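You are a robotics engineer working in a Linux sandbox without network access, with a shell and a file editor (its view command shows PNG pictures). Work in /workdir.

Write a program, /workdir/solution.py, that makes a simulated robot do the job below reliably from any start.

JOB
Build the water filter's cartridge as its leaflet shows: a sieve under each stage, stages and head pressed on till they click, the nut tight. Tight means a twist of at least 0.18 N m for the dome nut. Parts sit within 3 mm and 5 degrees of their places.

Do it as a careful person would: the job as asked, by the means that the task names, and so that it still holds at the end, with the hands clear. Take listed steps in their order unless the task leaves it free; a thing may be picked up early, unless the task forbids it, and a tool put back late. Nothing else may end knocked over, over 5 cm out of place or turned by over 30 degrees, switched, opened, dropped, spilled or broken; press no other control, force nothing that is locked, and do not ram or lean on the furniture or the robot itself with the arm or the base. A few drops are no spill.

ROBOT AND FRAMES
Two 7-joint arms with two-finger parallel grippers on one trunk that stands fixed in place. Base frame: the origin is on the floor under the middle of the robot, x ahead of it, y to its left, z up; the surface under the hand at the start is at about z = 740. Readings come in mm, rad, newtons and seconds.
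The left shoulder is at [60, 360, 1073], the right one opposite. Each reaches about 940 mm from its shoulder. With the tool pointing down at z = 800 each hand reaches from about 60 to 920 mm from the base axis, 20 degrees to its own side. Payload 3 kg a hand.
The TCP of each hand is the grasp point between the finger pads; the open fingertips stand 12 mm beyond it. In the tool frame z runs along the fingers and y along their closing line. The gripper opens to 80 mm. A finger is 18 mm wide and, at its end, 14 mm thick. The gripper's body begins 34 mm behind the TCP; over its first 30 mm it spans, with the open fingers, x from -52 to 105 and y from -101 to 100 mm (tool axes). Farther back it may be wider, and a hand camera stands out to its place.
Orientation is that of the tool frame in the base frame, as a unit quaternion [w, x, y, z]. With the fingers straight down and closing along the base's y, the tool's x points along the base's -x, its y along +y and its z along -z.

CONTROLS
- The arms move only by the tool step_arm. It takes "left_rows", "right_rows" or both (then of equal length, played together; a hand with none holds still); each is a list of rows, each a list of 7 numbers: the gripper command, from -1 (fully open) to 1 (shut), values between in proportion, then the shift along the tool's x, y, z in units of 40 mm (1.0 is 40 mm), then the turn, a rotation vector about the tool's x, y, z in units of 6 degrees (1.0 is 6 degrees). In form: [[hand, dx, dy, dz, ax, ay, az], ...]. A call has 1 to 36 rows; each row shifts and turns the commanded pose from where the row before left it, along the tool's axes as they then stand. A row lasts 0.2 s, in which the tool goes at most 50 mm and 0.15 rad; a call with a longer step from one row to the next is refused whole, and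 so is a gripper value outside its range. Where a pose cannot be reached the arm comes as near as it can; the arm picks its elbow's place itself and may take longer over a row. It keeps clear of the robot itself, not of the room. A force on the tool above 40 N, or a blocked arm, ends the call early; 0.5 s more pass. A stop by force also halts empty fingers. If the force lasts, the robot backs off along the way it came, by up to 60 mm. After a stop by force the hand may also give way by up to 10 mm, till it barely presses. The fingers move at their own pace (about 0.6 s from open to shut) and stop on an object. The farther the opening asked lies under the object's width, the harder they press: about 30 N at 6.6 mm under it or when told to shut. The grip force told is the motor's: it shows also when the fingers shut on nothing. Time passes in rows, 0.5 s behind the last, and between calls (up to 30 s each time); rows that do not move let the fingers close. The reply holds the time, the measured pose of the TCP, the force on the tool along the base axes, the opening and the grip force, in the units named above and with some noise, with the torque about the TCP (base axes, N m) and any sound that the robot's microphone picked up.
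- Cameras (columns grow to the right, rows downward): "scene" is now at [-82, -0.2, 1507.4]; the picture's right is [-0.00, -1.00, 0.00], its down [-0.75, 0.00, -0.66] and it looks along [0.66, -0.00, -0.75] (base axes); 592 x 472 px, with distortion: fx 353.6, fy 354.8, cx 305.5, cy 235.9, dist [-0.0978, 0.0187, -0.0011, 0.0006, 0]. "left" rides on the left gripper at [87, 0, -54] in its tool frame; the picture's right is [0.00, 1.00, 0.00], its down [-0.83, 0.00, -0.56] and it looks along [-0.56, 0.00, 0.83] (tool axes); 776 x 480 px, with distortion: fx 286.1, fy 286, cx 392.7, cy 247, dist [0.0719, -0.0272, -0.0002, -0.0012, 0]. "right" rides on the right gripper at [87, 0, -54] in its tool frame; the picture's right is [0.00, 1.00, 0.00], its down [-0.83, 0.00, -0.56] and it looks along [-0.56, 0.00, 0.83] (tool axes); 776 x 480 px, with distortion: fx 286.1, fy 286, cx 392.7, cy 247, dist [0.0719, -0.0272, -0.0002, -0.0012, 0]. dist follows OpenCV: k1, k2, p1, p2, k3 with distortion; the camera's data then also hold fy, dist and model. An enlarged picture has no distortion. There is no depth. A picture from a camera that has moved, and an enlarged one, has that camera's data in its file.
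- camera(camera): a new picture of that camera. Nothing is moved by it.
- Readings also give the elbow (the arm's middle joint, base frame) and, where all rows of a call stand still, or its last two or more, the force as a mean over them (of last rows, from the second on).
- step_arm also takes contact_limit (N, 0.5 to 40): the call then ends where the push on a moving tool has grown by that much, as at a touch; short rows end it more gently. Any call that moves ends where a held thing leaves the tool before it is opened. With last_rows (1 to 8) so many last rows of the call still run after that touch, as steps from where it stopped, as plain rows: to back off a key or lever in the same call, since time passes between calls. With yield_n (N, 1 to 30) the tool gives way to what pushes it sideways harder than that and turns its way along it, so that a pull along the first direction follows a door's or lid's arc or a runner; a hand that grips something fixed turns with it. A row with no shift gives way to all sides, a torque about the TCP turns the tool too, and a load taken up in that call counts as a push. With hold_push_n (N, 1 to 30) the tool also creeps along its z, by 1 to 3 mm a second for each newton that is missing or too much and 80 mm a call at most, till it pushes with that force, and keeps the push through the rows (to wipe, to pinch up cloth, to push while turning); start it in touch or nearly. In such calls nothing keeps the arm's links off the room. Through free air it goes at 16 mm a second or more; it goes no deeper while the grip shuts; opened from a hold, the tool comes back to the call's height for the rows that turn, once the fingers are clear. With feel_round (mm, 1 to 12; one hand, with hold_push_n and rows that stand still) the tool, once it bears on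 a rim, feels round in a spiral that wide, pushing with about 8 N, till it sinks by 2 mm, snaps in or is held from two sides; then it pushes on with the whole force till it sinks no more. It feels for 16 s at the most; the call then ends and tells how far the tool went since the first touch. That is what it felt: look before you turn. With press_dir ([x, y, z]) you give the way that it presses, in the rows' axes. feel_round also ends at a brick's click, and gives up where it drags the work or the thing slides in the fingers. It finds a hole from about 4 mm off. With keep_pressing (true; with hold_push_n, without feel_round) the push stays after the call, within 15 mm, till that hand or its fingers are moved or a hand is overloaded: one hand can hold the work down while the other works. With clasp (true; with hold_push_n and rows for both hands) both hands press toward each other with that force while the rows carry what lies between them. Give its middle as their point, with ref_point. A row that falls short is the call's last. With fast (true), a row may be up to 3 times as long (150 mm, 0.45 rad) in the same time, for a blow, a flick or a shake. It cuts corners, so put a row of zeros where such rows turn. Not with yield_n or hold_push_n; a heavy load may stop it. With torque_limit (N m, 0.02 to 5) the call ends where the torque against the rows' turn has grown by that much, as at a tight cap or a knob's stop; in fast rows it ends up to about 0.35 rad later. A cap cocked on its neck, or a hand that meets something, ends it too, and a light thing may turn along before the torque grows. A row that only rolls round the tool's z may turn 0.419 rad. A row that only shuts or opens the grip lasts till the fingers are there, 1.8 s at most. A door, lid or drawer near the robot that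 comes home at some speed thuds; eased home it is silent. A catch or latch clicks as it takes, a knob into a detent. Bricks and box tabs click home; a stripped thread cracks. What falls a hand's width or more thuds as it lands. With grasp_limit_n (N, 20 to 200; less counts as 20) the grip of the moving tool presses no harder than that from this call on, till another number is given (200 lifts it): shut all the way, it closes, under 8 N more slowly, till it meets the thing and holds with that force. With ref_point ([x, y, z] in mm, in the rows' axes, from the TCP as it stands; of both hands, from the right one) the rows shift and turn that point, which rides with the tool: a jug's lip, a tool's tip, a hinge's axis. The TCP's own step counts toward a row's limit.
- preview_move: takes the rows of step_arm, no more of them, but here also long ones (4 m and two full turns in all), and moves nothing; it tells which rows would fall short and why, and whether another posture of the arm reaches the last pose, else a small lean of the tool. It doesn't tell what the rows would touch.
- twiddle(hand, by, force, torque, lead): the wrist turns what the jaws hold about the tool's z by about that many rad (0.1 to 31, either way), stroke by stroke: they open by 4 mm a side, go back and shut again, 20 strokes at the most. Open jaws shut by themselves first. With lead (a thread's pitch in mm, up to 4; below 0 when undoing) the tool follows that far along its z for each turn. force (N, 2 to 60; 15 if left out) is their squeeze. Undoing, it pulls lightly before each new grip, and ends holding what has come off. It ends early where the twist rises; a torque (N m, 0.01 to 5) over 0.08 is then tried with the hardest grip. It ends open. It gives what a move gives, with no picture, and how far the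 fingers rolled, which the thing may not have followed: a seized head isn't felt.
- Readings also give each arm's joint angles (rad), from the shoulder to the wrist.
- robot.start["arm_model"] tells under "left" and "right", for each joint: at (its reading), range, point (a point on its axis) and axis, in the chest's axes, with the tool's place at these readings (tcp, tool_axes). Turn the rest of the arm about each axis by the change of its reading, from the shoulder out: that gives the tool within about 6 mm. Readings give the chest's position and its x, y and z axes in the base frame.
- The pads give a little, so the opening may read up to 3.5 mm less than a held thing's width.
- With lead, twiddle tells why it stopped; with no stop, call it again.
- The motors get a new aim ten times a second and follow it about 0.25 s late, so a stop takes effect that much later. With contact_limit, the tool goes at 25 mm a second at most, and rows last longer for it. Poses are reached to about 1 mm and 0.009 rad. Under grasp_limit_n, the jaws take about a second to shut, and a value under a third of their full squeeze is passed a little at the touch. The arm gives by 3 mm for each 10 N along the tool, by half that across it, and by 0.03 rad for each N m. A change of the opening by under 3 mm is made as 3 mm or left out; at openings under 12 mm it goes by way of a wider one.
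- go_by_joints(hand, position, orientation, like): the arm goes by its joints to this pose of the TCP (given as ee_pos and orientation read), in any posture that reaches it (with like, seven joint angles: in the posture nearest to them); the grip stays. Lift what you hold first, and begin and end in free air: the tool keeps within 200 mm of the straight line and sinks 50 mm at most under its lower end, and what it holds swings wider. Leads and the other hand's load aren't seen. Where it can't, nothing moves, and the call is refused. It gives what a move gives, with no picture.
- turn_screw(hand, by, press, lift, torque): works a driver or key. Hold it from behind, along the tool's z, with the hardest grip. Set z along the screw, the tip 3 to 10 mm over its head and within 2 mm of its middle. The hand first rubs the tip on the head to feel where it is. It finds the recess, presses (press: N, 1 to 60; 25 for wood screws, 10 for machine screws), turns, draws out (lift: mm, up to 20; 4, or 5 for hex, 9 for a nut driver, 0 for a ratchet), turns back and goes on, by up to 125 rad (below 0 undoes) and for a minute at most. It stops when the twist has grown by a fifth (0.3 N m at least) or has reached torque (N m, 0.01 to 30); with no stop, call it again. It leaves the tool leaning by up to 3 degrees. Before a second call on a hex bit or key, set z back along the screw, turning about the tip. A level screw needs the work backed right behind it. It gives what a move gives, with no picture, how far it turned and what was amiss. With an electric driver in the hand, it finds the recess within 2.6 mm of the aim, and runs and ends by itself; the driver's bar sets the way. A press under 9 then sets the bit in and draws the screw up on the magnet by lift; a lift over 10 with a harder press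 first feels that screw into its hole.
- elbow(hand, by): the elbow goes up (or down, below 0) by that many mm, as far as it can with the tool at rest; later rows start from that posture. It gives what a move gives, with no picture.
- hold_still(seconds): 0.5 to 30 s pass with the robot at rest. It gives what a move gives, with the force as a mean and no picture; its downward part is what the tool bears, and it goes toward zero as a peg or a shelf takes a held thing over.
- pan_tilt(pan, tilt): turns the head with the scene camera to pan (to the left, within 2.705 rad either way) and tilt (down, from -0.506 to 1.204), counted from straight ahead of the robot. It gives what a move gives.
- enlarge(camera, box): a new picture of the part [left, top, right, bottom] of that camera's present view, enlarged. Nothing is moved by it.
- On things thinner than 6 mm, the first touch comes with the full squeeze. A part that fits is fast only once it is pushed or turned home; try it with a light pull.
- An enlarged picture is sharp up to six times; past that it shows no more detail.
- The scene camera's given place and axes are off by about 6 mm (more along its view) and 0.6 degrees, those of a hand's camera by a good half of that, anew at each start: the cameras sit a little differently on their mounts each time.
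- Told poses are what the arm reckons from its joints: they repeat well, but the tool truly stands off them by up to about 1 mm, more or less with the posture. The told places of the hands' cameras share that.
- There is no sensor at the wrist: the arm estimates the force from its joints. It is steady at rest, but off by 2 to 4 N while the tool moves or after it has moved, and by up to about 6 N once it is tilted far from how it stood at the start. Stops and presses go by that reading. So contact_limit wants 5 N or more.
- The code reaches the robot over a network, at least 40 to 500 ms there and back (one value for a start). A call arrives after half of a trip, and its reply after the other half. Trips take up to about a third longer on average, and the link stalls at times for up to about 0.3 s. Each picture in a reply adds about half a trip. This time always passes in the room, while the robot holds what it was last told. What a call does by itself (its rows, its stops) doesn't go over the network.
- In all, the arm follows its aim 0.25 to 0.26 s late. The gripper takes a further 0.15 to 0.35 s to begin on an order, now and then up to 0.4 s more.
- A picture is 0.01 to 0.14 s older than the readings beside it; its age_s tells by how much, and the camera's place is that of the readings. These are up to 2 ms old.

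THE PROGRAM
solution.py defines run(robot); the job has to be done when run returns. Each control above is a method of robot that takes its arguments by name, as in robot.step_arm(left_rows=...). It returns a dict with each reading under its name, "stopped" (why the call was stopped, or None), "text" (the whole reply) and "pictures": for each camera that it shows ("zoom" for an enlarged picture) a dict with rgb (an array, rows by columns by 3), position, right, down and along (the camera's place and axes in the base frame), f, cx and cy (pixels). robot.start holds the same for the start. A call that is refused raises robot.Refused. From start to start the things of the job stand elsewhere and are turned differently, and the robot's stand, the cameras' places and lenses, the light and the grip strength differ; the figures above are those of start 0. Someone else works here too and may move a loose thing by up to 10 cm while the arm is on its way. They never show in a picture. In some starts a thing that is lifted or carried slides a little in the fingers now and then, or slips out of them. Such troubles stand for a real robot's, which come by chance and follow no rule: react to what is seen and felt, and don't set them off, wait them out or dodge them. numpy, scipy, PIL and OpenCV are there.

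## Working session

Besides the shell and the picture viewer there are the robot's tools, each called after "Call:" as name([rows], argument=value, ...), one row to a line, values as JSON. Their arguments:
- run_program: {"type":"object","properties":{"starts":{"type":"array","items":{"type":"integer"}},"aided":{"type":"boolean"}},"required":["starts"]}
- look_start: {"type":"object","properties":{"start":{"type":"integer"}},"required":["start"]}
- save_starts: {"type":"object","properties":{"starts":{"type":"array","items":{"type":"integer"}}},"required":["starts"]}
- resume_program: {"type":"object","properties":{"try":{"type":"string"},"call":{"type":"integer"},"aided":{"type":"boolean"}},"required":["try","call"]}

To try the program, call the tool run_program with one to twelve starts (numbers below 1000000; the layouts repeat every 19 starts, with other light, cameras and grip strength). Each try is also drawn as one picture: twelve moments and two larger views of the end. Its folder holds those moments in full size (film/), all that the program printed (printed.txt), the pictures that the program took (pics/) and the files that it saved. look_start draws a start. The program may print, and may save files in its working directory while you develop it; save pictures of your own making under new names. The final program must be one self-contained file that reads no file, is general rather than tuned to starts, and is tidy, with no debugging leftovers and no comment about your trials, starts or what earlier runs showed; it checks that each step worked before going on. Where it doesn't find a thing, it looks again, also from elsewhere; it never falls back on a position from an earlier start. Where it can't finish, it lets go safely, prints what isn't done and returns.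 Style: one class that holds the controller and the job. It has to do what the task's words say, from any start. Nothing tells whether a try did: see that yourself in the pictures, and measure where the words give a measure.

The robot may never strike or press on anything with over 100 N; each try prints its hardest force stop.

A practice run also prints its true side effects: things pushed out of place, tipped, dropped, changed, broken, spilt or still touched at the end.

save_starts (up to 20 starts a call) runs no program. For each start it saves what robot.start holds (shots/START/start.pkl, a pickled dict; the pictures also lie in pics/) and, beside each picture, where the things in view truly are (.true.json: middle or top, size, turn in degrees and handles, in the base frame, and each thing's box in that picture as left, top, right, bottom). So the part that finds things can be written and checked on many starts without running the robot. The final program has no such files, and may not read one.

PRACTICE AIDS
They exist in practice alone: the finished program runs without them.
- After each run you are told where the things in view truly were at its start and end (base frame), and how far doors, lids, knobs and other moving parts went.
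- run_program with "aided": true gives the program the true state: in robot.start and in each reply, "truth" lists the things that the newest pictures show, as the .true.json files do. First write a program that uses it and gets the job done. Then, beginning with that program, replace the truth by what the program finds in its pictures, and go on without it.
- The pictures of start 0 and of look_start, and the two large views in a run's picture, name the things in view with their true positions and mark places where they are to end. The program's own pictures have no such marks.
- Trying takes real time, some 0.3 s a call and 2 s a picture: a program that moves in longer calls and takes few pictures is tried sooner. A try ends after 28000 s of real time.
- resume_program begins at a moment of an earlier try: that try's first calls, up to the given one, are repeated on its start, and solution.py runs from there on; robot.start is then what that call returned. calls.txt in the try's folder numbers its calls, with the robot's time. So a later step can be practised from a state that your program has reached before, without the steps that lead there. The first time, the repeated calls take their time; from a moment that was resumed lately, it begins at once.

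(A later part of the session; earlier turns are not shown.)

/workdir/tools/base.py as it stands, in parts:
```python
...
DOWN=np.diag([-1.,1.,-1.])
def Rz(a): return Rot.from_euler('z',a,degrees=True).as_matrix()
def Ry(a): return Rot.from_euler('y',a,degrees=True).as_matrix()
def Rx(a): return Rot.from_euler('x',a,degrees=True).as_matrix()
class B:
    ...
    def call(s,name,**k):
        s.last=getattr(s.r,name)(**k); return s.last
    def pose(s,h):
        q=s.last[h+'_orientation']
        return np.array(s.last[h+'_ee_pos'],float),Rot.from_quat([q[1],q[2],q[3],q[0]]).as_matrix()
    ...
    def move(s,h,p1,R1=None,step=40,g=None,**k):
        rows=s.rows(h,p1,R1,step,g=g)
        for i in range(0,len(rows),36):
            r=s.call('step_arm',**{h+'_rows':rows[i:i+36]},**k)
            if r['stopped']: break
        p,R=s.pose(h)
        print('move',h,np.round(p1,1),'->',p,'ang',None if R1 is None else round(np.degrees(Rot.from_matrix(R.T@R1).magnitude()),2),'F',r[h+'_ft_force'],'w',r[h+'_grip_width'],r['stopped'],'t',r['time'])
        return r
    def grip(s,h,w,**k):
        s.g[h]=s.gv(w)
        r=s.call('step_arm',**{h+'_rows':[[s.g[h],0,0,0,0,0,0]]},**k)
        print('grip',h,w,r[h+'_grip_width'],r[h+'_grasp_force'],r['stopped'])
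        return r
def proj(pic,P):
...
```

Call:
run_program(starts=[6], aided=true)

```text
start 6: the program crashed; ended at 6 s after 3 calls; force stops 0; side effects: none; picture: runs/002_start6/film.png
truly, at the start (base frame, mm): sieve disc middle [635.0, 87.0, 758.0], turned -92.0 degrees; sieve disc middle [634.0, 172.0, 758.0], turned -92.0 degrees; sieve disc middle [507.0, 143.0, 758.0], turned 15.0 degrees; sieve disc middle [531.0, 238.0, 758.0], turned -138.0 degrees; rubber seal middle [545.0, -170.0, 762.0], turned -92.0 degrees; ceramic dome middle [760.0, -131.0, 774.0], turned -159.0 degrees; clay bead stage middle [743.0, -317.0, 775.0], turned 120.0 degrees; sand stage middle [736.0, 75.0, 775.0], turned 69.0 degrees; zeolite stage middle [645.0, -260.0, 775.0], turned -95.0 degrees; carbon stage middle [738.0, 274.0, 775.0], turned -27.0 degrees; cartridge head middle [631.0, -163.0, 793.0], turned -92.0 degrees; dome nut middle [491.0, -306.0, 762.0], turned 121.0 degrees; mineral stone cage middle [635.0, -38.0, 784.0], turned -92.0 degrees; filter parts board middle [635.0, -38.0, 750.0], turned -92.0 degrees; filter cartridge leaflet middle [900.0, -274.0, 873.0], turned -92.0 degrees; syrup stand leaflet middle [918.0, 176.0, 873.0], turned -92.0 degrees
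truly, at the end (base frame, mm): sieve disc middle [635.0, 87.0, 758.0], turned -92.0 degrees; sieve disc middle [634.0, 172.0, 758.0], turned -92.0 degrees; sieve disc middle [507.0, 143.0, 758.0], turned 15.0 degrees; sieve disc middle [531.0, 238.0, 758.0], turned -138.0 degrees; rubber seal middle [545.0, -170.0, 762.0], turned -92.0 degrees; ceramic dome middle [760.0, -131.0, 774.0], turned -159.0 degrees; clay bead stage middle [743.0, -317.0, 775.0], turned 120.0 degrees; sand stage middle [736.0, 75.0, 775.0], turned 69.0 degrees; zeolite stage middle [645.0, -260.0, 775.0], turned -95.0 degrees; carbon stage middle [738.0, 274.0, 775.0], turned -27.0 degrees; cartridge head middle [631.0, -163.0, 793.0], turned -92.0 degrees; dome nut middle [491.0, -306.0, 762.0], turned 121.0 degrees
move right [ 400 -550 1050] -> [ 400.  -549.7 1050.5] ang 0.28 F [-0.4, 0.3, -0.1] w 79.9 None t 2.4
time: 2.4
left_ee_pos: [534.1, 211.5, 1027.2]
left_orientation: [0.0, 0.0, 1.0, 0.0]
left_ft_force: [0.2, 0.0, -0.5]
left_moment: [0.04, -0.08, -0.02]
left_grip_width: 79.9
left_grasp_force: 0.1
left_joint angles: [0.222, -0.101, 0.082, 2.306, 0.01, 0.935, 0.297]
left_elbow: [107.1, 342.2, 1395.9]
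right_ee_pos: [400.0, -549.7, 1050.5]
right_orientation: [0.001, -0.001, 1.0, 0.002]
right_ft_force: [-0.4, 0.3, -0.1]
right_moment: [-0.03, -0.09, -0.08]
right_grip_width: 79.9
right_grasp_force: 0.0
right_joint angles: [-0.209, -0.482, -0.288, 2.594, -0.152, 1.018, -0.389]
right_elbow: [-20.0, -367.0, 1390.0]
right joints allow a turn about the tool's z of: [3.491, -4.014]
chest position: [-0.1, -0.0, 1073.1]
chest axes: [[1.0, -0.0001, -0.0001], [0.0001, 1.0, -0.0001], [0.0001, 0.0001, 1.0]]
head pan, tilt: [-0.01, 0.827]
{}
move left [ 400  550 1050] -> [ 400.1  549.7 1050.5] ang 0.0 F [0.8, 1.2, 1.5] w 79.9 None t 5.7
taken
dict_keys(['stopped', 'text', 'taken', 'truth', 'pictures'])
[[-2.22044605e-16  0.00000000e+00  1.00000000e+00]
 [ 0.00000000e+00  1.00000000e+00  0.00000000e+00]
 [-1.00000000e+00  0.00000000e+00 -2.22044605e-16]]
Traceback (most recent call last):
  File "solution.py", line 63, in run
    r=b.move('right',[c[0]-330,c[1],1000],DOWN)
                      ^
UnboundLocalError: cannot access local variable 'c' where it is not associated with a value
```

```bash
cd /workdir; python3 - <<'E'
s=open('tools/base.py').read()
s=s.replace("s.last=getattr(s.r,name)(**k); return s.last","r=getattr(s.r,name)(**k)\n        if 'left_ee_pos' in r: s.last=r\n        return r")
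open('tools/base.py','w').write(s)
E
cat tools/base.py > solution.py; cat >> solution.py <<'E'
def run(robot):
    b=B(robot)
    r=b.move('right',[400,-550,1050],DOWN)
    b.move('left',[400,550,1050],DOWN)
    r=b.call('camera',camera='scene'); pic=r['pictures']['scene']
    T=[t for t in r['truth'] ] if isinstance(r['truth'],list) else r['truth']['things']
    for t in T:
        if t['name']=='filter cartridge leaflet':
            print(t)
            x0,y0,x1,y1=t['box']
            r=b.call('enlarge',camera='scene',box=[x0,y0,x1,y1]); print(r['text']); print({k:{kk:(vv if kk!='rgb' else vv.shape) for kk,vv in v.items()} for k,v in r['pictures'].items()})
            c=np.array(t['centre'])
    r=b.move('right',[c[0]-330,c[1],1000],DOWN)
    r=b.move('right',[c[0]-220,c[1],960],Ry(-15)@DOWN)
    r=b.call('camera',camera='right')
    pic=r['pictures']['right']
    for u0,v0 in [(200,100),(380,100),(200,220),(380,220)]:
        r=b.call('enlarge',camera='right',box=[u0,v0,u0+200,v0+140])
    print({k:{kk:(vv if kk!='rgb' else vv.shape) for kk,vv in v.items()} for k,v in r['pictures'].items()})
E
```

```text
(no output)
```

Call:
run_program(starts=[6], aided=true)

```text
start 6: the program crashed; ended at 6 s after 3 calls; force stops 0; side effects: none; picture: runs/003_start6/film.png
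truly, at the start (base frame, mm): sieve disc middle [635.0, 87.0, 758.0], turned -92.0 degrees; sieve disc middle [634.0, 172.0, 758.0], turned -92.0 degrees; sieve disc middle [507.0, 143.0, 758.0], turned 15.0 degrees; sieve disc middle [531.0, 238.0, 758.0], turned -138.0 degrees; rubber seal middle [545.0, -170.0, 762.0], turned -92.0 degrees; ceramic dome middle [760.0, -131.0, 774.0], turned -159.0 degrees; clay bead stage middle [743.0, -317.0, 775.0], turned 120.0 degrees; sand stage middle [736.0, 75.0, 775.0], turned 69.0 degrees; zeolite stage middle [645.0, -260.0, 775.0], turned -95.0 degrees; carbon stage middle [738.0, 274.0, 775.0], turned -27.0 degrees; cartridge head middle [631.0, -163.0, 793.0], turned -92.0 degrees; dome nut middle [491.0, -306.0, 762.0], turned 121.0 degrees; mineral stone cage middle [635.0, -38.0, 784.0], turned -92.0 degrees; filter parts board middle [635.0, -38.0, 750.0], turned -92.0 degrees; filter cartridge leaflet middle [900.0, -274.0, 873.0], turned -92.0 degrees; syrup stand leaflet middle [918.0, 176.0, 873.0], turned -92.0 degrees
truly, at the end (base frame, mm): sieve disc middle [635.0, 87.0, 758.0], turned -92.0 degrees; sieve disc middle [634.0, 172.0, 758.0], turned -92.0 degrees; sieve disc middle [507.0, 143.0, 758.0], turned 15.0 degrees; sieve disc middle [531.0, 238.0, 758.0], turned -138.0 degrees; rubber seal middle [545.0, -170.0, 762.0], turned -92.0 degrees; ceramic dome middle [760.0, -131.0, 774.0], turned -159.0 degrees; clay bead stage middle [743.0, -317.0, 775.0], turned 120.0 degrees; sand stage middle [736.0, 75.0, 775.0], turned 69.0 degrees; zeolite stage middle [645.0, -260.0, 775.0], turned -95.0 degrees; carbon stage middle [738.0, 274.0, 775.0], turned -27.0 degrees; cartridge head middle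 [631.0, -163.0, 793.0], turned -92.0 degrees; dome nut middle [491.0, -306.0, 762.0], turned 121.0 degrees
move right [ 400 -550 1050] -> [ 400.  -549.7 1050.5] ang 0.28 F [-0.4, 0.3, -0.1] w 79.9 None t 2.4
move left [ 400  550 1050] -> [ 400.5  549.9 1050.8] ang 0.0 F [0.6, 1.2, 1.5] w 79.9 None t 5.7
Traceback (most recent call last):
  File "solution.py", line 62, in run
    r=b.move('right',[c[0]-330,c[1],1000],DOWN)
                      ^
UnboundLocalError: cannot access local variable 'c' where it is not associated with a value
```

```bash
cd /workdir; ls -R runs/003_start6; cat runs/003_start6/calls.txt; cat runs/003_start6/pics/*true* | head -c 600; cat tools/base.py > solution.py; cat >> solution.py <<'E'
def run(robot):
    b=B(robot)
    r=b.move('right',[400,-550,1050],DOWN)
    b.move('left',[400,550,1050],DOWN)
    r=b.call('camera',camera='scene'); pic=r['pictures']['scene']
    print(str(r['truth'])[:300], str(r['truth'])[-400:])
    c=np.array([900,-274,873.])
    u,v=proj(pic,c)[0]
    r=b.call('enlarge',camera='scene',box=[int(u-75),int(v-55),int(u+75),int(v+55)]); print(r['text']); print({k:{kk:(vv if kk!='rgb' else vv.shape) for kk,vv in v.items()} for k,v in r['pictures'].items()})
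    r=b.move('right',[c[0]-330,c[1],1000],DOWN)
    r=b.move('right',[c[0]-220,c[1],960],Ry(-15)@DOWN)
    r=b.call('camera',camera='right')
    pic=r['pictures']['right']
    for u0,v0 in [(200,100),(380,100),(200,220),(380,220)]:
        r=b.call('enlarge',camera='right',box=[u0,v0,u0+200,v0+140])
    print({k:{kk:(vv if kk!='rgb' else vv.shape) for kk,vv in v.items()} for k,v in r['pictures'].items()})
E
```

```text
runs/003_start6:
calls.txt
film
film.png
pics
printed.txt
solution.py

runs/003_start6/film:
00_0s.png
01_0s.png
02_6s.png
03_6s.png
04_6s.png
05_6s.png
06_6s.png
07_6s.png
08_6s.png
09_6s.png
10_6s.png
11_6s.png

runs/003_start6/pics:
000_left.json
000_left.png
000_right.json
000_right.png
000_scene.json
000_scene.png
004_scene.json
004_scene.png
1 2.4 s step_arm
2 5.7 s step_arm
3 5.7 s cameracat: 'runs/003_start6/pics/*true*': No such file or directory
```

Call:
run_program(starts=[6], aided=true)

```text
start 6: the program ran to its end; ended at 11 s after 11 calls; force stops 0; side effects: none; picture: runs/004_start6/film.png
truly, at the start (base frame, mm): sieve disc middle [635.0, 87.0, 758.0], turned -92.0 degrees; sieve disc middle [634.0, 172.0, 758.0], turned -92.0 degrees; sieve disc middle [507.0, 143.0, 758.0], turned 15.0 degrees; sieve disc middle [531.0, 238.0, 758.0], turned -138.0 degrees; rubber seal middle [545.0, -170.0, 762.0], turned -92.0 degrees; ceramic dome middle [760.0, -131.0, 774.0], turned -159.0 degrees; clay bead stage middle [743.0, -317.0, 775.0], turned 120.0 degrees; sand stage middle [736.0, 75.0, 775.0], turned 69.0 degrees; zeolite stage middle [645.0, -260.0, 775.0], turned -95.0 degrees; carbon stage middle [738.0, 274.0, 775.0], turned -27.0 degrees; cartridge head middle [631.0, -163.0, 793.0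], turned -92.0 degrees; dome nut middle [491.0, -306.0, 762.0], turned 121.0 degrees; mineral stone cage middle [635.0, -38.0, 784.0], turned -92.0 degrees; filter parts board middle [635.0, -38.0, 750.0], turned -92.0 degrees; filter cartridge leaflet middle [900.0, -274.0, 873.0], turned -92.0 degrees; syrup stand leaflet middle [918.0, 176.0, 873.0], turned -92.0 degrees
truly, at the end (base frame, mm): sieve disc middle [635.0, 87.0, 758.0], turned -92.0 degrees; sieve disc middle [634.0, 172.0, 758.0], turned -92.0 degrees; sieve disc middle [507.0, 143.0, 758.0], turned 15.0 degrees; sieve disc middle [531.0, 238.0, 758.0], turned -138.0 degrees; rubber seal middle [545.0, -170.0, 762.0], turned -92.0 degrees; ceramic dome middle [760.0, -131.0, 774.0], turned -159.0 degrees; clay bead stage middle [743.0, -317.0, 775.0], turned 120.0 degrees; sand stage middle [736.0, 75.0, 775.0], turned 69.0 degrees; zeolite stage middle [645.0, -260.0, 775.0], turned -95.0 degrees; carbon stage middle [738.0, 274.0, 775.0], turned -27.0 degrees; cartridge head middle [631.0, -163.0, 793.0], turned -92.0 degrees; dome nut middle [491.0, -306.0, 762.0], turned 121.0 degrees; filter cartridge leaflet middle [900.0, -274.0, 873.0], turned -92.0 degrees; mineral stone cage middle [635.0, -38.0, 784.0], turned -92.0 degrees; filter parts board middle [635.0, -38.0, 750.0], turned -92.0 degrees
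move right [ 400 -550 1050] -> [ 400.  -549.7 1050.5] ang 0.28 F [-0.4, 0.3, -0.1] w 79.9 None t 2.4
move left [ 400  550 1050] -> [ 400.5  549.9 1050.8] ang 0.0 F [0.6, 1.2, 1.5] w 79.9 None t 5.7
[{'name': 'sieve disc', 'centre': [635.0, 87.0, 758.0], 'size': [48.0, 48.0, 13.0], 'yaw': -92.0, 'tilt': 0, 'foot_top_z': [752.0, 765.0]}, {'name': 'sieve disc', 'centre': [634.0, 172.0, 758.0], 'size': [48.0, 48.0, 13.0], 'yaw': -92.0, 'tilt': 0, 'foot_top_z': [752.0, 765.0]}, {'name': 'sieve disc 'centre': [738.0, 274.0, 775.0], 'size': [58.0, 58.0, 46.0], 'yaw': -27.0, 'tilt': 0, 'foot_top_z': [752.0, 798.0]}, {'name': 'cartridge head', 'centre': [631.0, -163.0, 793.0], 'size': [58.0, 58.0, 83.0], 'yaw': -92.0, 'tilt': 0, 'foot_top_z': [752.0, 835.0]}, {'name': 'dome nut', 'centre': [491.0, -306.0, 762.0], 'size': [42.0, 20.0, 21.0], 'yaw': 121.0, 'tilt': 0, 'foot_top_z': [752.0, 773.0]}]
3.80 times; it has an f, cx and cy of its own
{'zoom': {'position': array([-8.0700e+01, -9.0000e-01,  1.5093e+03]), 'right': array([-0.01, -1.  ,  0.  ]), 'down': array([-0.7364,  0.0074, -0.6765]), 'along': array([ 0.6765, -0.0067, -0.7364]), 'f': 1216.9, 'cx': 6.0, 'cy': 561.8, 'age_s': 0.029, 'rgb': (476, 592, 3)}}
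move right [ 570. -274. 1000.] -> [ 570.  -274.7  999.4] ang 0.0 F [-0.6, -0.4, 0.9] w 79.9 None t 9.0
move right [ 680. -274.  960.] -> [ 679.3 -272.6  960.2] ang 0.24 F [0.0, -1.4, -0.6] w 79.9 None t 10.9
{'zoom': {'position': array([ 581.8, -272.9,  988.6]), 'right': array([ 9.e-04,  1.e+00, -4.e-03]), 'down': array([0.6518, 0.0024, 0.7584]), 'along': array([ 0.7584, -0.0033, -0.6518]), 'f': 991.1, 'cx': 92.7, 'cy': 93.4, 'age_s': 0.038, 'rgb': (481, 776, 3)}}
```

```bash
cd /workdir; ls runs/004_start6/pics; python3 - <<'E'
from PIL import Image
import glob
f=sorted(glob.glob('runs/004_start6/pics/*.png'))
print(f)
z=[x for x in f if 'zoom' in x]
Image.open(z[0]).resize((1184,952),Image.LANCZOS).save('view/a.png')
M=Image.new('RGB',(776*2,962))
for k,x in enumerate(z[1:5]):
    M.paste(Image.open(x),((k%2)*776,(k//2)*481))
M.rotate(180).save('view/b.png')
E
```

```text
000_left.json
000_left.png
000_right.json
000_right.png
000_scene.json
000_scene.png
004_scene.json
004_scene.png
005_zoom.json
005_zoom.png
009_right.json
009_right.png
010_zoom.json
010_zoom.png
011_zoom.json
011_zoom.png
012_zoom.json
012_zoom.png
013_zoom.json
013_zoom.png
['runs/004_start6/pics/000_left.png', 'runs/004_start6/pics/000_right.png', 'runs/004_start6/pics/000_scene.png', 'runs/004_start6/pics/004_scene.png', 'runs/004_start6/pics/005_zoom.png', 'runs/004_start6/pics/009_right.png', 'runs/004_start6/pics/010_zoom.png', 'runs/004_start6/pics/011_zoom.png', 'runs/004_start6/pics/012_zoom.png', 'runs/004_start6/pics/013_zoom.png']
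```

View /workdir/view/a.png

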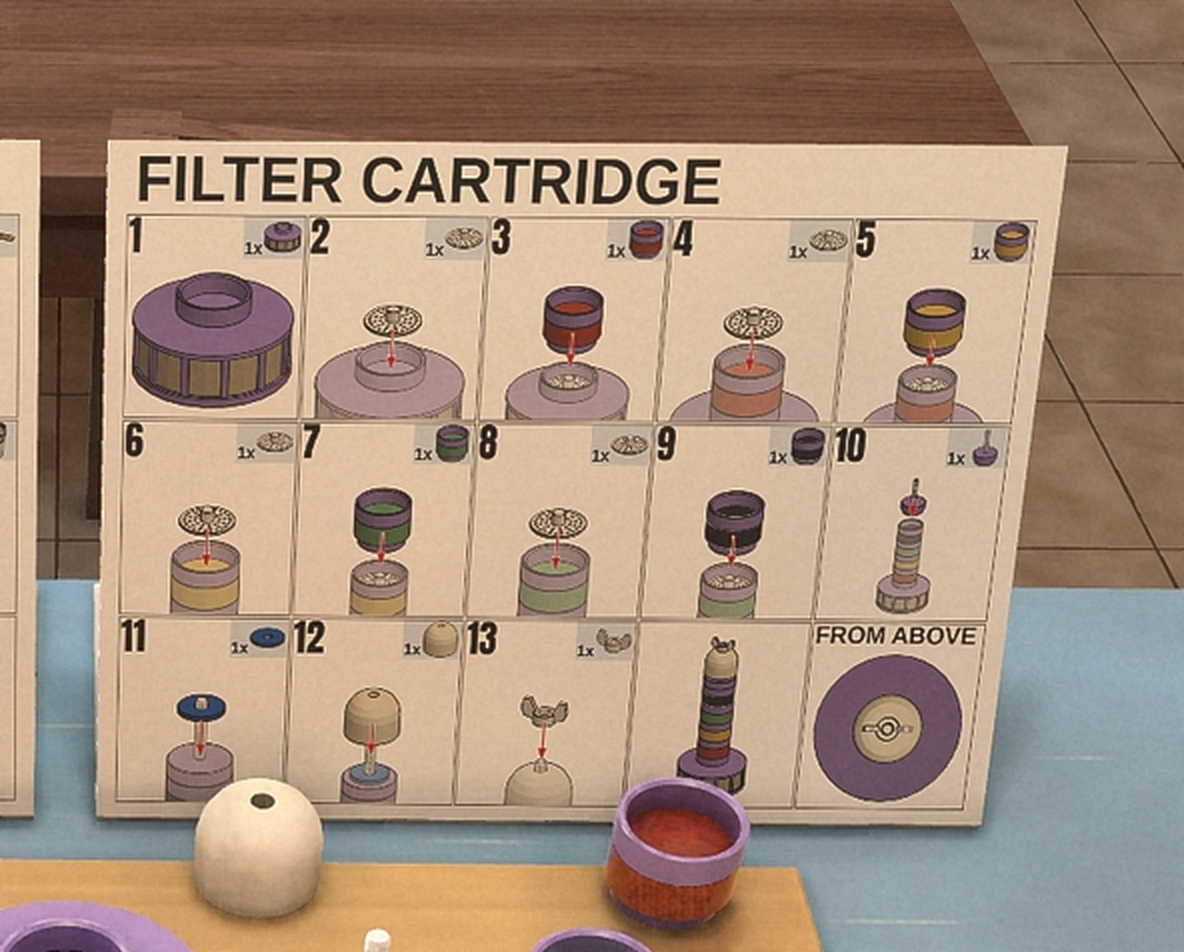

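View /workdir/view/b.png

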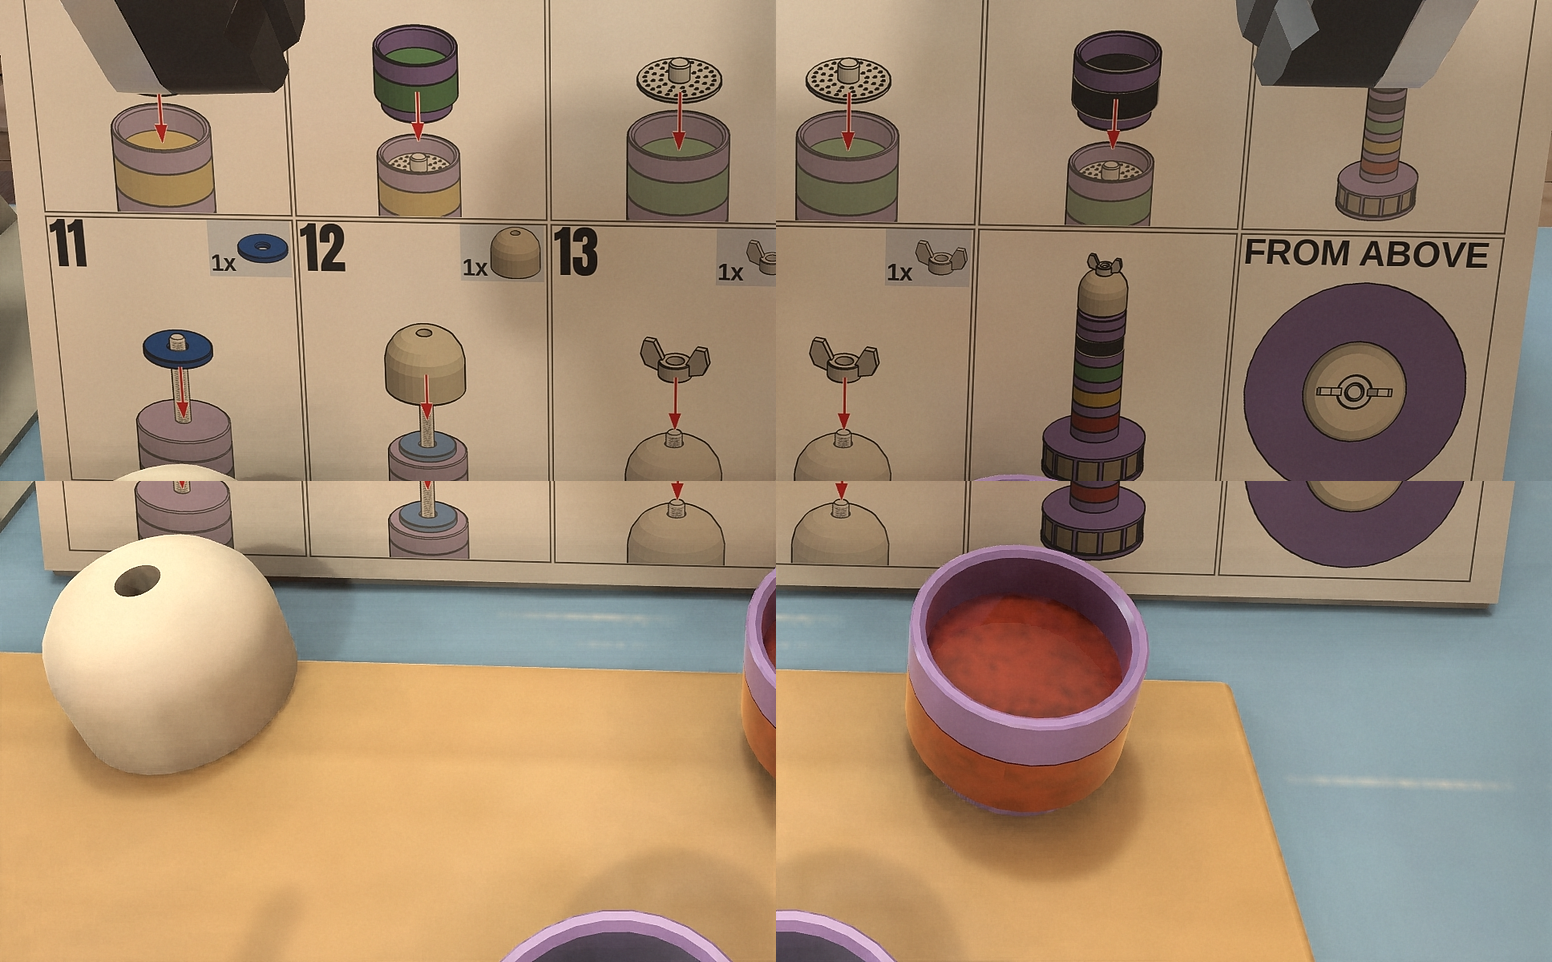

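```bash
cd /workdir; cat >> tools/base.py <<'E'
def _zoom(s,h,P,rad):
    """enlarge around world point P with radius rad (mm)"""
    p,R=s.pose(h); st=s.r.start['pictures'][h]
    if not hasattr(s,'mount'): s.mount={}
    if h not in s.mount:
        q=s.r.start[h+'_orientation'];R0=Rot.from_quat([q[1],q[2],q[3],q[0]]).as_matrix()
        s.mount[h]=(np.array([87,0,-54.]),[R0.T@st[k] for k in('right','down','along')])
    t,(a,b_,c)=s.mount[h]
    pic=dict(st,position=p+R@t,right=R@a,down=R@b_,along=R@c)
    u,v=proj(pic,P)[0]; hh=max(40,rad*pic['f']/((np.array(P)-pic['position'])@pic['along'])); ww=hh*776/480
    box=[int(max(0,u-ww)),int(max(0,v-hh)),int(min(776,u+ww)),int(min(480,v+hh))]
    r=s.call('enlarge',camera=h,box=box)
    return r['pictures']['zoom']
B.zoom=_zoom
def _view(s,h,P,R,d):
    """put P on the optical axis at distance d"""
    return s.move(h,np.array(P,float)-R@(np.array([87,0,-54.])+d*np.array([-.5625,0,.8268])),R)
B.view=_view
def things(r):
    T={}
    for t in r['truth']: T.setdefault(t['name'],[]).append(t)
    return T
E
cat tools/base.py > solution.py; cat >> solution.py <<'E'
def run(robot):
    b=B(robot); T=things(robot.start); out=[]
    c=lambda n,i=0:np.array(T[n][i]['centre'])
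    b.move('left',[400,450,1050],DOWN)
    def shot(h,name,P,R,d,rad):
        b.view(h,P,R,d); z=b.zoom(h,P,rad); out.append((name,h,b.pose(h),z))
    import io,contextlib
    with contextlib.redirect_stdout(io.StringIO()):
        for n,rad,d in [('mineral stone cage',75,200),('cartridge head',55,190),('zeolite stage',45,170),('rubber seal',30,170),('dome nut',30,150),('ceramic dome',45,170)]:
            P=c(n)
            shot('right',n,P,DOWN,d,rad)
            shot('right',n,P,Ry(30)@DOWN,d+70,rad)
            shot('right',n,P,Ry(-30)@DOWN,d+130,rad)
        b.move('right',[450,-300,1000],DOWN)
        n='sieve disc'; P=c(n,2)
        shot('left',n,P,DOWN,150,30);shot('left',n,P,Ry(30)@DOWN,220,30);shot('left',n,P,Ry(-30)@DOWN,280,30)
        # right gripper seen by the left camera
        b.move('left',[500,200,1000],DOWN)
        b.move('right',[500,-120,950],DOWN)
        shot('left','grip',[500,-120,990],Rx(-56)@Rz(-90)@DOWN,330,130)
        b.move('right',[500,-120,950],Rz(90)@DOWN)
        shot('left','grip',[500,-120,990],Rx(-56)@Rz(-90)@DOWN,330,130)
    pickle.dump(out,open('shots.pkl','wb'))
E
```

```text
(no output)
```

Call:
run_program(starts=[6], aided=true)

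```text
start 6: the program ran to its end; ended at 69 s after 51 calls; force stops 0; side effects: none; picture: runs/005_start6/film.png
truly, at the start (base frame, mm): sieve disc middle [635.0, 87.0, 758.0], turned -92.0 degrees; sieve disc middle [634.0, 172.0, 758.0], turned -92.0 degrees; sieve disc middle [507.0, 143.0, 758.0], turned 15.0 degrees; sieve disc middle [531.0, 238.0, 758.0], turned -138.0 degrees; rubber seal middle [545.0, -170.0, 762.0], turned -92.0 degrees; ceramic dome middle [760.0, -131.0, 774.0], turned -159.0 degrees; clay bead stage middle [743.0, -317.0, 775.0], turned 120.0 degrees; sand stage middle [736.0, 75.0, 775.0], turned 69.0 degrees; zeolite stage middle [645.0, -260.0, 775.0], turned -95.0 degrees; carbon stage middle [738.0, 274.0, 775.0], turned -27.0 degrees; cartridge head middle [631.0, -163.0, 793.0], turned -92.0 degrees; dome nut middle [491.0, -306.0, 762.0], turned 121.0 degrees; mineral stone cage middle [635.0, -38.0, 784.0], turned -92.0 degrees; filter parts board middle [635.0, -38.0, 750.0], turned -92.0 degrees; filter cartridge leaflet middle [900.0, -274.0, 873.0], turned -92.0 degrees; syrup stand leaflet middle [918.0, 176.0, 873.0], turned -92.0 degrees
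truly, at the end (base frame, mm): sieve disc middle [635.0, 87.0, 758.0], turned -92.0 degrees; sieve disc middle [634.0, 172.0, 758.0], turned -92.0 degrees; sieve disc middle [507.0, 143.0, 758.0], turned 15.0 degrees; sieve disc middle [531.0, 238.0, 758.0], turned -138.0 degrees; rubber seal middle [545.0, -170.0, 762.0], turned -92.0 degrees; ceramic dome middle [760.0, -131.0, 774.0], turned -159.0 degrees; clay bead stage middle [743.0, -317.0, 775.0], turned 120.0 degrees; sand stage middle [736.0, 75.0, 775.0], turned 69.0 degrees; zeolite stage middle [645.0, -260.0, 775.0], turned -95.0 degrees; carbon stage middle [738.0, 274.0, 775.0], turned -27.0 degrees; cartridge head middle [631.0, -163.0, 793.0], turned -92.0 degrees; dome nut middle [491.0, -306.0, 762.0], turned 121.0 degrees; mineral stone cage middle [635.0, -38.0, 784.0], turned -92.0 degrees; filter parts board middle [635.0, -38.0, 750.0], turned -92.0 degrees; filter cartridge leaflet middle [900.0, -274.0, 873.0], turned -92.0 degrees
move left [ 400  450 1050] -> [ 399.4  450.3 1049.7] ang 0.26 F [0.2, 0.4, 2.5] w 79.9 None t 2.0
```

```bash
cd /workdir; ls runs/005_start6; python3 - <<'E'
import pickle,numpy as np
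from PIL import Image
o=pickle.load(open('runs/005_start6/shots.pkl','rb'))
def sq(z,n=330):
    im=Image.fromarray(z['rgb']); w,h=im.size
    return im.crop(((w-h)//2,0,(w+h)//2,h)).resize((n,n),Image.LANCZOS)
M=Image.new('RGB',(330*6,330*4))
for k,(n,h,p,z) in enumerate(o[:21]):
    M.paste(sq(z).rotate(180),((k%6)*330,(k//6)*330))
for k in (21,22): M.paste(sq(o[k][3]),((k%6)*330,(k//6)*330))
M.save('view/a.png')
E
```

```text
calls.txt
film
film.png
pics
printed.txt
shots.pkl
solution.py
```

View /workdir/view/a.png

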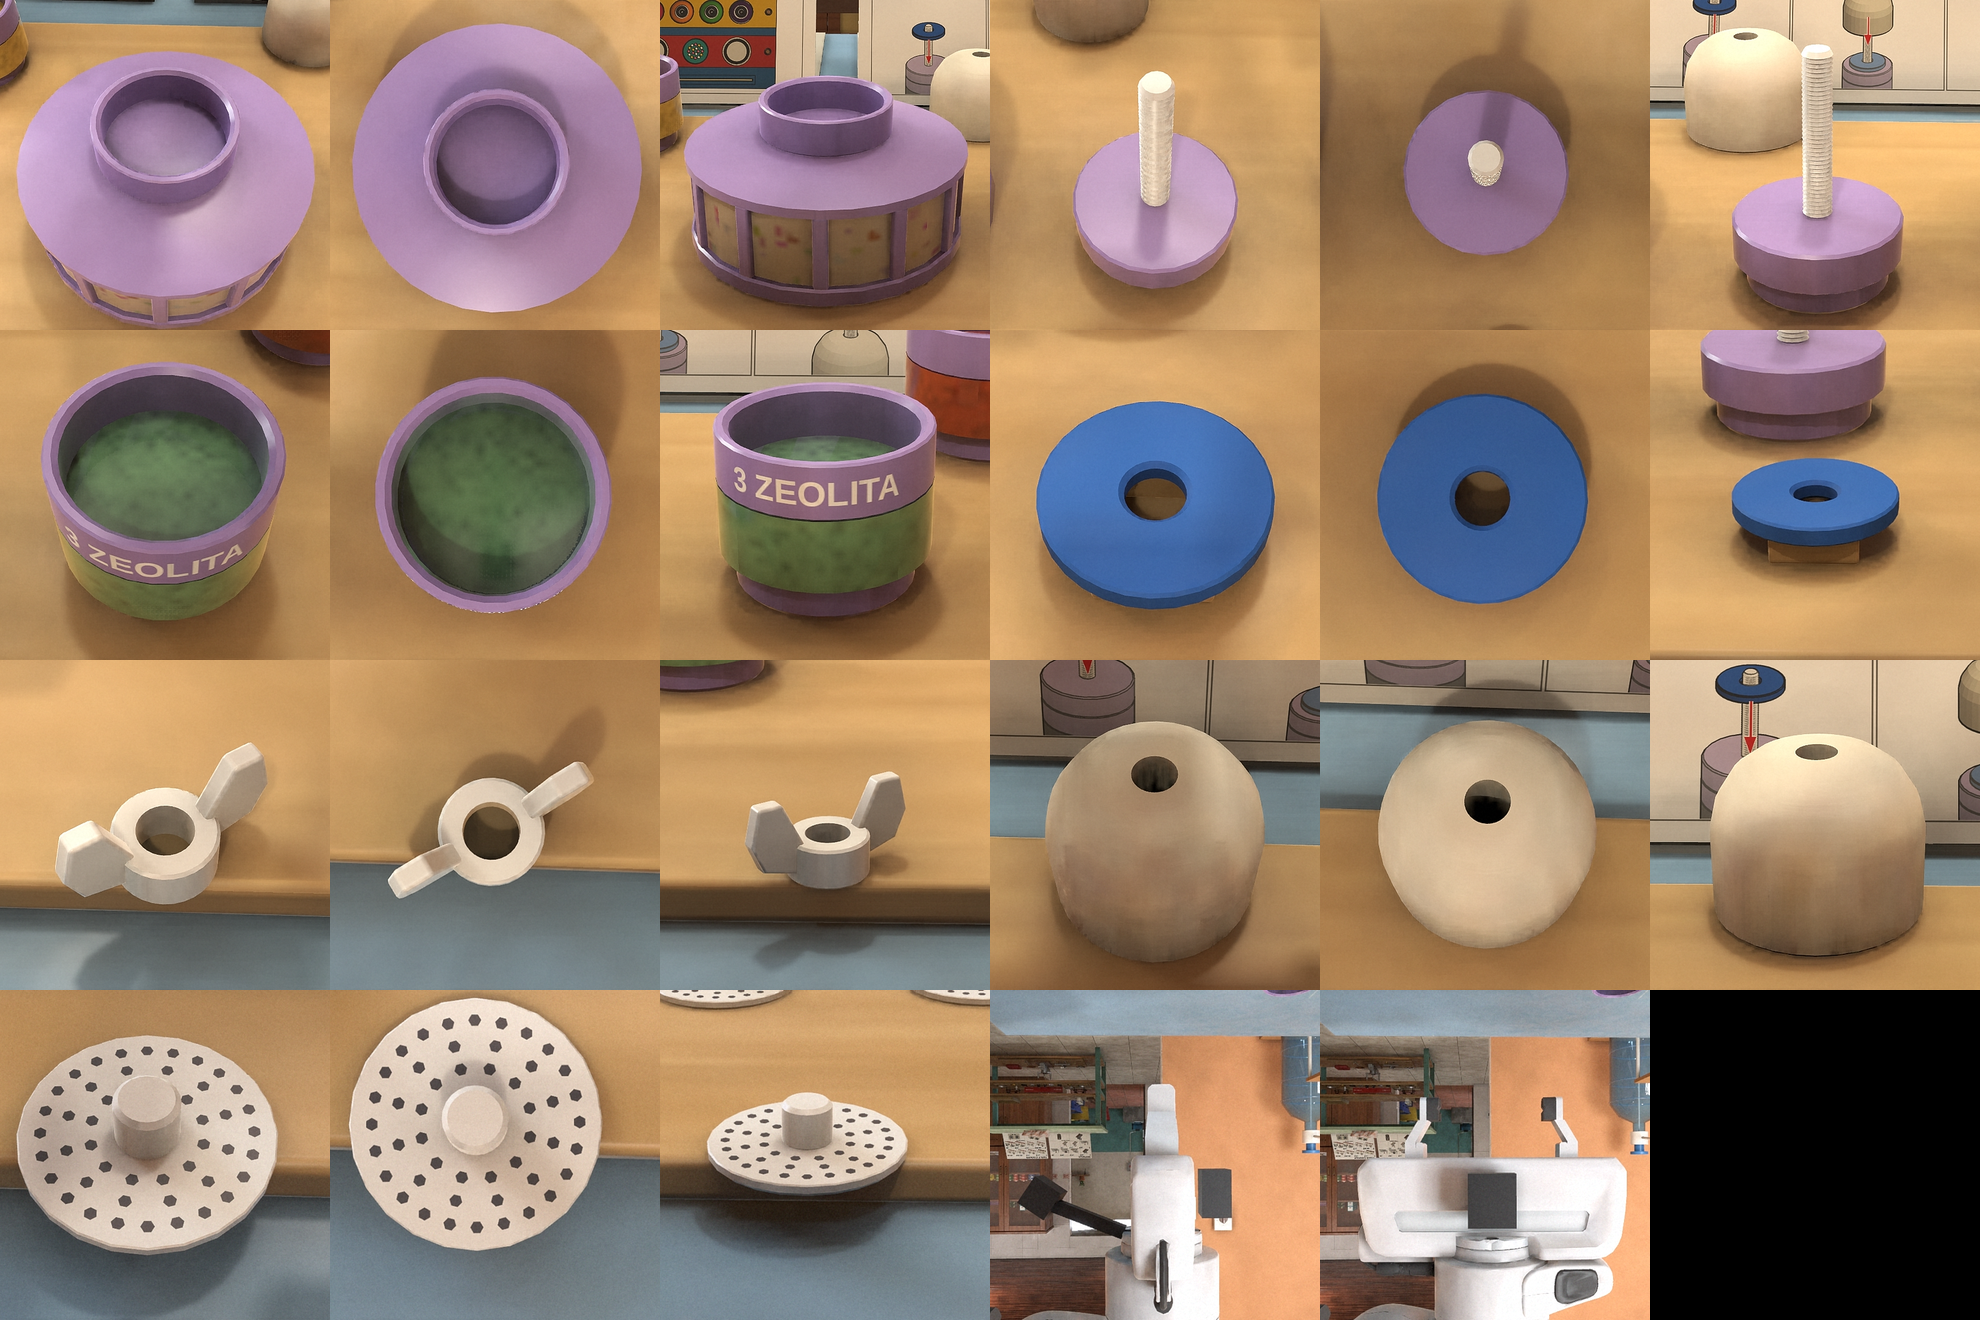

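```bash
cd /workdir; python3 - <<'E'
import pickle,numpy as np,cv2,sys
sys.path.insert(0,'tools')
from base import *
o=pickle.load(open('runs/005_start6/shots.pkl','rb'))
ims=[]
for k in (21,22):
    z=o[k][3]; s=4
    xs=np.arange(-120,120,1/s); zs=np.arange(40,-120,-1/s)
    X,Z=np.meshgrid(xs,zs)
    P=np.stack([500+X,np.full_like(X,-120),950-Z],-1).reshape(-1,3)
    uv=proj(z,P).reshape(*X.shape,2).astype(np.float32)
    im=cv2.remap(z['rgb'],uv[...,0],uv[...,1],cv2.INTER_CUBIC).copy()
    for x in range(-120,120,20):
        cv2.line(im,((x+120)*s,0),((x+120)*s,999),(0,255,0),1); cv2.putText(im,str(x),((x+120)*s,12),0,.45,(255,0,0),1)
    for zz in range(-120,41,20):
        cv2.line(im,(0,(40-zz)*s),(999,(40-zz)*s),(0,255,0),1); cv2.putText(im,str(zz),(0,(40-zz)*s),0,.45,(255,0,0),1)
    ims.append(im)
cv2.imwrite('view/a.png',np.hstack(ims)[...,::-1])
E
```

```text
(no output)
```

View /workdir/view/a.png

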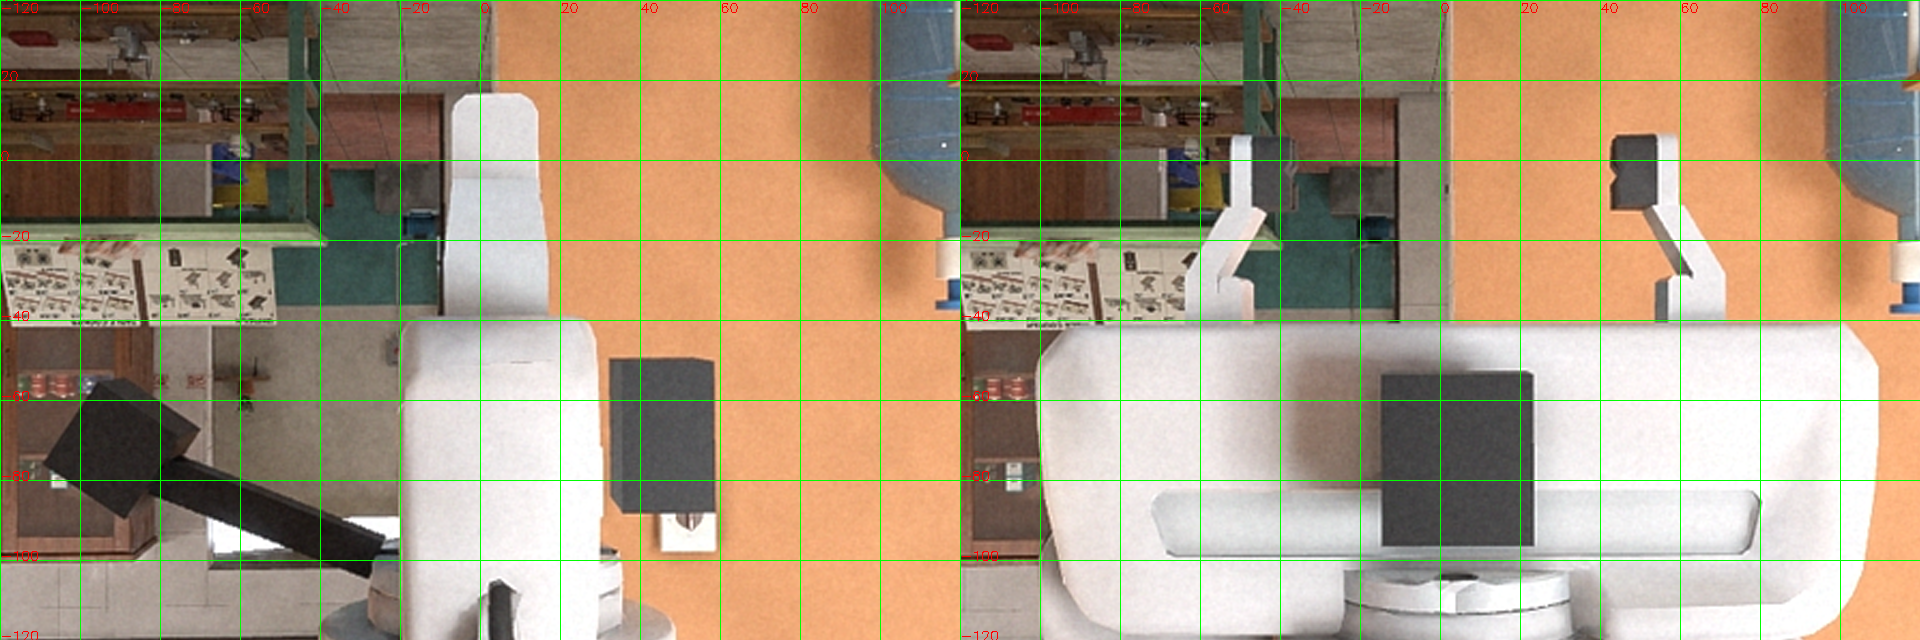

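```bash
cd /workdir; cat > tools/meas.py <<'E'
import pickle,numpy as np,cv2,sys
sys.path.insert(0,'tools')
from base import *
from scipy.optimize import least_squares
from scipy.ndimage import map_coordinates, gaussian_filter
def corr(z,c):
    R=np.stack([z['right'],z['down'],z['along']],1); R=Rot.from_matrix(R).as_matrix()
    R2=R@Rot.from_rotvec(np.array(c[3:])/200).as_matrix()
    return dict(z,position=z['position']+R@c[:3],right=R2[:,0],down=R2[:,1],along=R2[:,2])
def unwrap(z,C,zz,rs,n=180):
    """picture sampled on the horizontal plane at height zz, polar about C"""
    a=np.linspace(0,2*np.pi,n,endpoint=False)
    P=np.stack([C[0]+rs[None]*np.cos(a)[:,None],C[1]+rs[None]*np.sin(a)[:,None],np.full((n,len(rs)),zz)],-1)
    uv=proj(z,P.reshape(-1,3)).reshape(n,len(rs),2).astype(np.float32)
    return cv2.remap(z['rgb'].astype(np.float32),uv[...,0],uv[...,1],cv2.INTER_CUBIC),uv
def side(z,C,half,h,s=10,z0=-5):
    d=C-z['position'];d[2]=0;d/=np.linalg.norm(d);e=np.cross(d,[0,0,1])
    xs=np.arange(-half,half,1/s);zs=np.arange(h,z0,-1/s);X,Z=np.meshgrid(xs,zs)
    P=C+X[...,None]*e+Z[...,None]*np.array([0,0,1.])
    uv=proj(z,P.reshape(-1,3)).reshape(*X.shape,2).astype(np.float32)
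    im=cv2.remap(z['rgb'],uv[...,0],uv[...,1],cv2.INTER_CUBIC).copy()
    for x in range(-int(half//10)*10,int(half)+1,10):
        cv2.line(im,(int((x+half)*s),0),(int((x+half)*s),9999),(0,255,0),1); cv2.putText(im,str(x),(int((x+half)*s),12),0,.45,(255,0,0),1)
    for zz in range(0,int(h),10):
        cv2.line(im,(0,int((h-zz)*s)),(9999,int((h-zz)*s)),(0,255,0),1); cv2.putText(im,str(zz),(0,int((h-zz)*s)),0,.45,(255,0,0),1)
    return im
E
cat tools/base.py > solution.py; cat >> solution.py <<'E'
def run(robot):
    b=B(robot); T=things(robot.start); out=[]
    c=lambda n,i=0:np.array(T[n][i]['centre'])
    b.move('left',[400,450,1050],DOWN)
    def shot(h,name,P,R,d,rad):
        b.view(h,P,R,d); z=b.zoom(h,P,rad); out.append((name,h,b.pose(h),z))
    P=c('mineral stone cage')+[0,0,25]
    import io,contextlib
    with contextlib.redirect_stdout(io.StringIO()):
        for yaw,tilt,d in [(0,0,200),(-70,0,200),(-70,25,260),(70,0,200),(70,20,330),(0,30,200),(0,-25,300)]:
            shot('right','cage',P,Rz(yaw)@Ry(tilt)@DOWN,d,70)
        b.move('right',[560,-200,950],DOWN)
    # pick parts and show them to the left camera, side-on and from below
    b.move('left',[480,330,1000],Rx(-56)@Rz(-90)@DOWN)
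    def show(name,P,dz,back=True):
        with contextlib.redirect_stdout(io.StringIO()):
            b.move('right',P+[0,0,90],DOWN,g=80); b.move('right',P+[0,0,dz],DOWN,step=20)
        b.grip('right',0); z=b.zoom('right',P,45); out.append((name+' held','right',b.pose('right'),z))
        with contextlib.redirect_stdout(io.StringIO()):
            b.move('right',P+[0,0,120],DOWN); Q=np.array([480,-60,1000.]); b.move('right',Q,DOWN)
            Q=Q-[0,0,dz]
            shot('left',name+' side',Q,Rx(-56)@Rz(-90)@DOWN,200,50)
            b.move('right',[480,-60,1000.],Rx(40)@DOWN)
            Q=np.array([480,-60,1000.])+Rx(40)@[0,0,-dz]
            z=b.zoom('left',Q,50);out.append((name+' below','left',b.pose('left'),z))
            b.move('right',P+[0,0,120],DOWN); b.move('right',P+[0,0,dz+10],DOWN); b.move('right',P+[0,0,dz+.3],DOWN,step=5)
            b.grip('right',80); b.move('right',P+[0,0,120],DOWN)
    show('stage',c('zeolite stage'),17)
    show('head',c('cartridge head'),25)
    show('dome',c('ceramic dome'),0)
    pickle.dump(out,open('shots.pkl','wb'))
E
```

```text
(no output)
```

Call:
run_program(starts=[6], aided=true)

```text
start 6: the program ran to its end; ended at 79 s after 62 calls; force stops 0; side effects: none; picture: runs/006_start6/film.png
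truly, at the start (base frame, mm): sieve disc middle [635.0, 87.0, 758.0], turned -92.0 degrees; sieve disc middle [634.0, 172.0, 758.0], turned -92.0 degrees; sieve disc middle [507.0, 143.0, 758.0], turned 15.0 degrees; sieve disc middle [531.0, 238.0, 758.0], turned -138.0 degrees; rubber seal middle [545.0, -170.0, 762.0], turned -92.0 degrees; ceramic dome middle [760.0, -131.0, 774.0], turned -159.0 degrees; clay bead stage middle [743.0, -317.0, 775.0], turned 120.0 degrees; sand stage middle [736.0, 75.0, 775.0], turned 69.0 degrees; zeolite stage middle [645.0, -260.0, 775.0], turned -95.0 degrees; carbon stage middle [738.0, 274.0, 775.0], turned -27.0 degrees; cartridge head middle [631.0, -163.0, 793.0], turned -92.0 degrees; dome nut middle [491.0, -306.0, 762.0], turned 121.0 degrees; mineral stone cage middle [635.0, -38.0, 784.0], turned -92.0 degrees; filter parts board middle [635.0, -38.0, 750.0], turned -92.0 degrees; filter cartridge leaflet middle [900.0, -274.0, 873.0], turned -92.0 degrees; syrup stand leaflet middle [918.0, 176.0, 873.0], turned -92.0 degrees
truly, at the end (base frame, mm): sieve disc middle [635.0, 87.0, 758.0], turned -92.0 degrees; sieve disc middle [634.0, 172.0, 758.0], turned -92.0 degrees; sieve disc middle [507.0, 143.0, 758.0], turned 15.0 degrees; sieve disc middle [531.0, 238.0, 758.0], turned -138.0 degrees; rubber seal middle [545.0, -170.0, 762.0], turned -92.0 degrees; ceramic dome middle [760.0, -132.0, 774.0], turned -159.0 degrees; clay bead stage middle [743.0, -316.0, 775.0], turned 120.0 degrees; sand stage middle [736.0, 75.0, 775.0], turned 69.0 degrees; zeolite stage middle [644.0, -261.0, 775.0], turned -95.0 degrees; carbon stage middle [738.0, 274.0, 775.0], turned -27.0 degrees; cartridge head middle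 [631.0, -163.0, 793.0], turned -92.0 degrees; dome nut middle [491.0, -306.0, 762.0], turned 121.0 degrees; mineral stone cage middle [635.0, -38.0, 784.0], turned -92.0 degrees; filter cartridge leaflet middle [900.0, -274.0, 873.0], turned -92.0 degrees; filter parts board middle [635.0, -38.0, 750.0], turned -92.0 degrees; syrup stand leaflet middle [918.0, 176.0, 873.0], turned -92.0 degrees
move left [ 400  450 1050] -> [ 399.4  450.3 1049.7] ang 0.26 F [0.2, 0.4, 2.5] w 79.9 None t 2.0
move left [ 480  330 1000] -> [480.2 329.5 999.9] ang 0.28 F [0.8, -1.6, 1.4] w 79.9 None t 25.4
grip right 0 57.4 31.0 None
grip right 0 9.6 30.8 None
grip right 0 57.7 31.0 None
```

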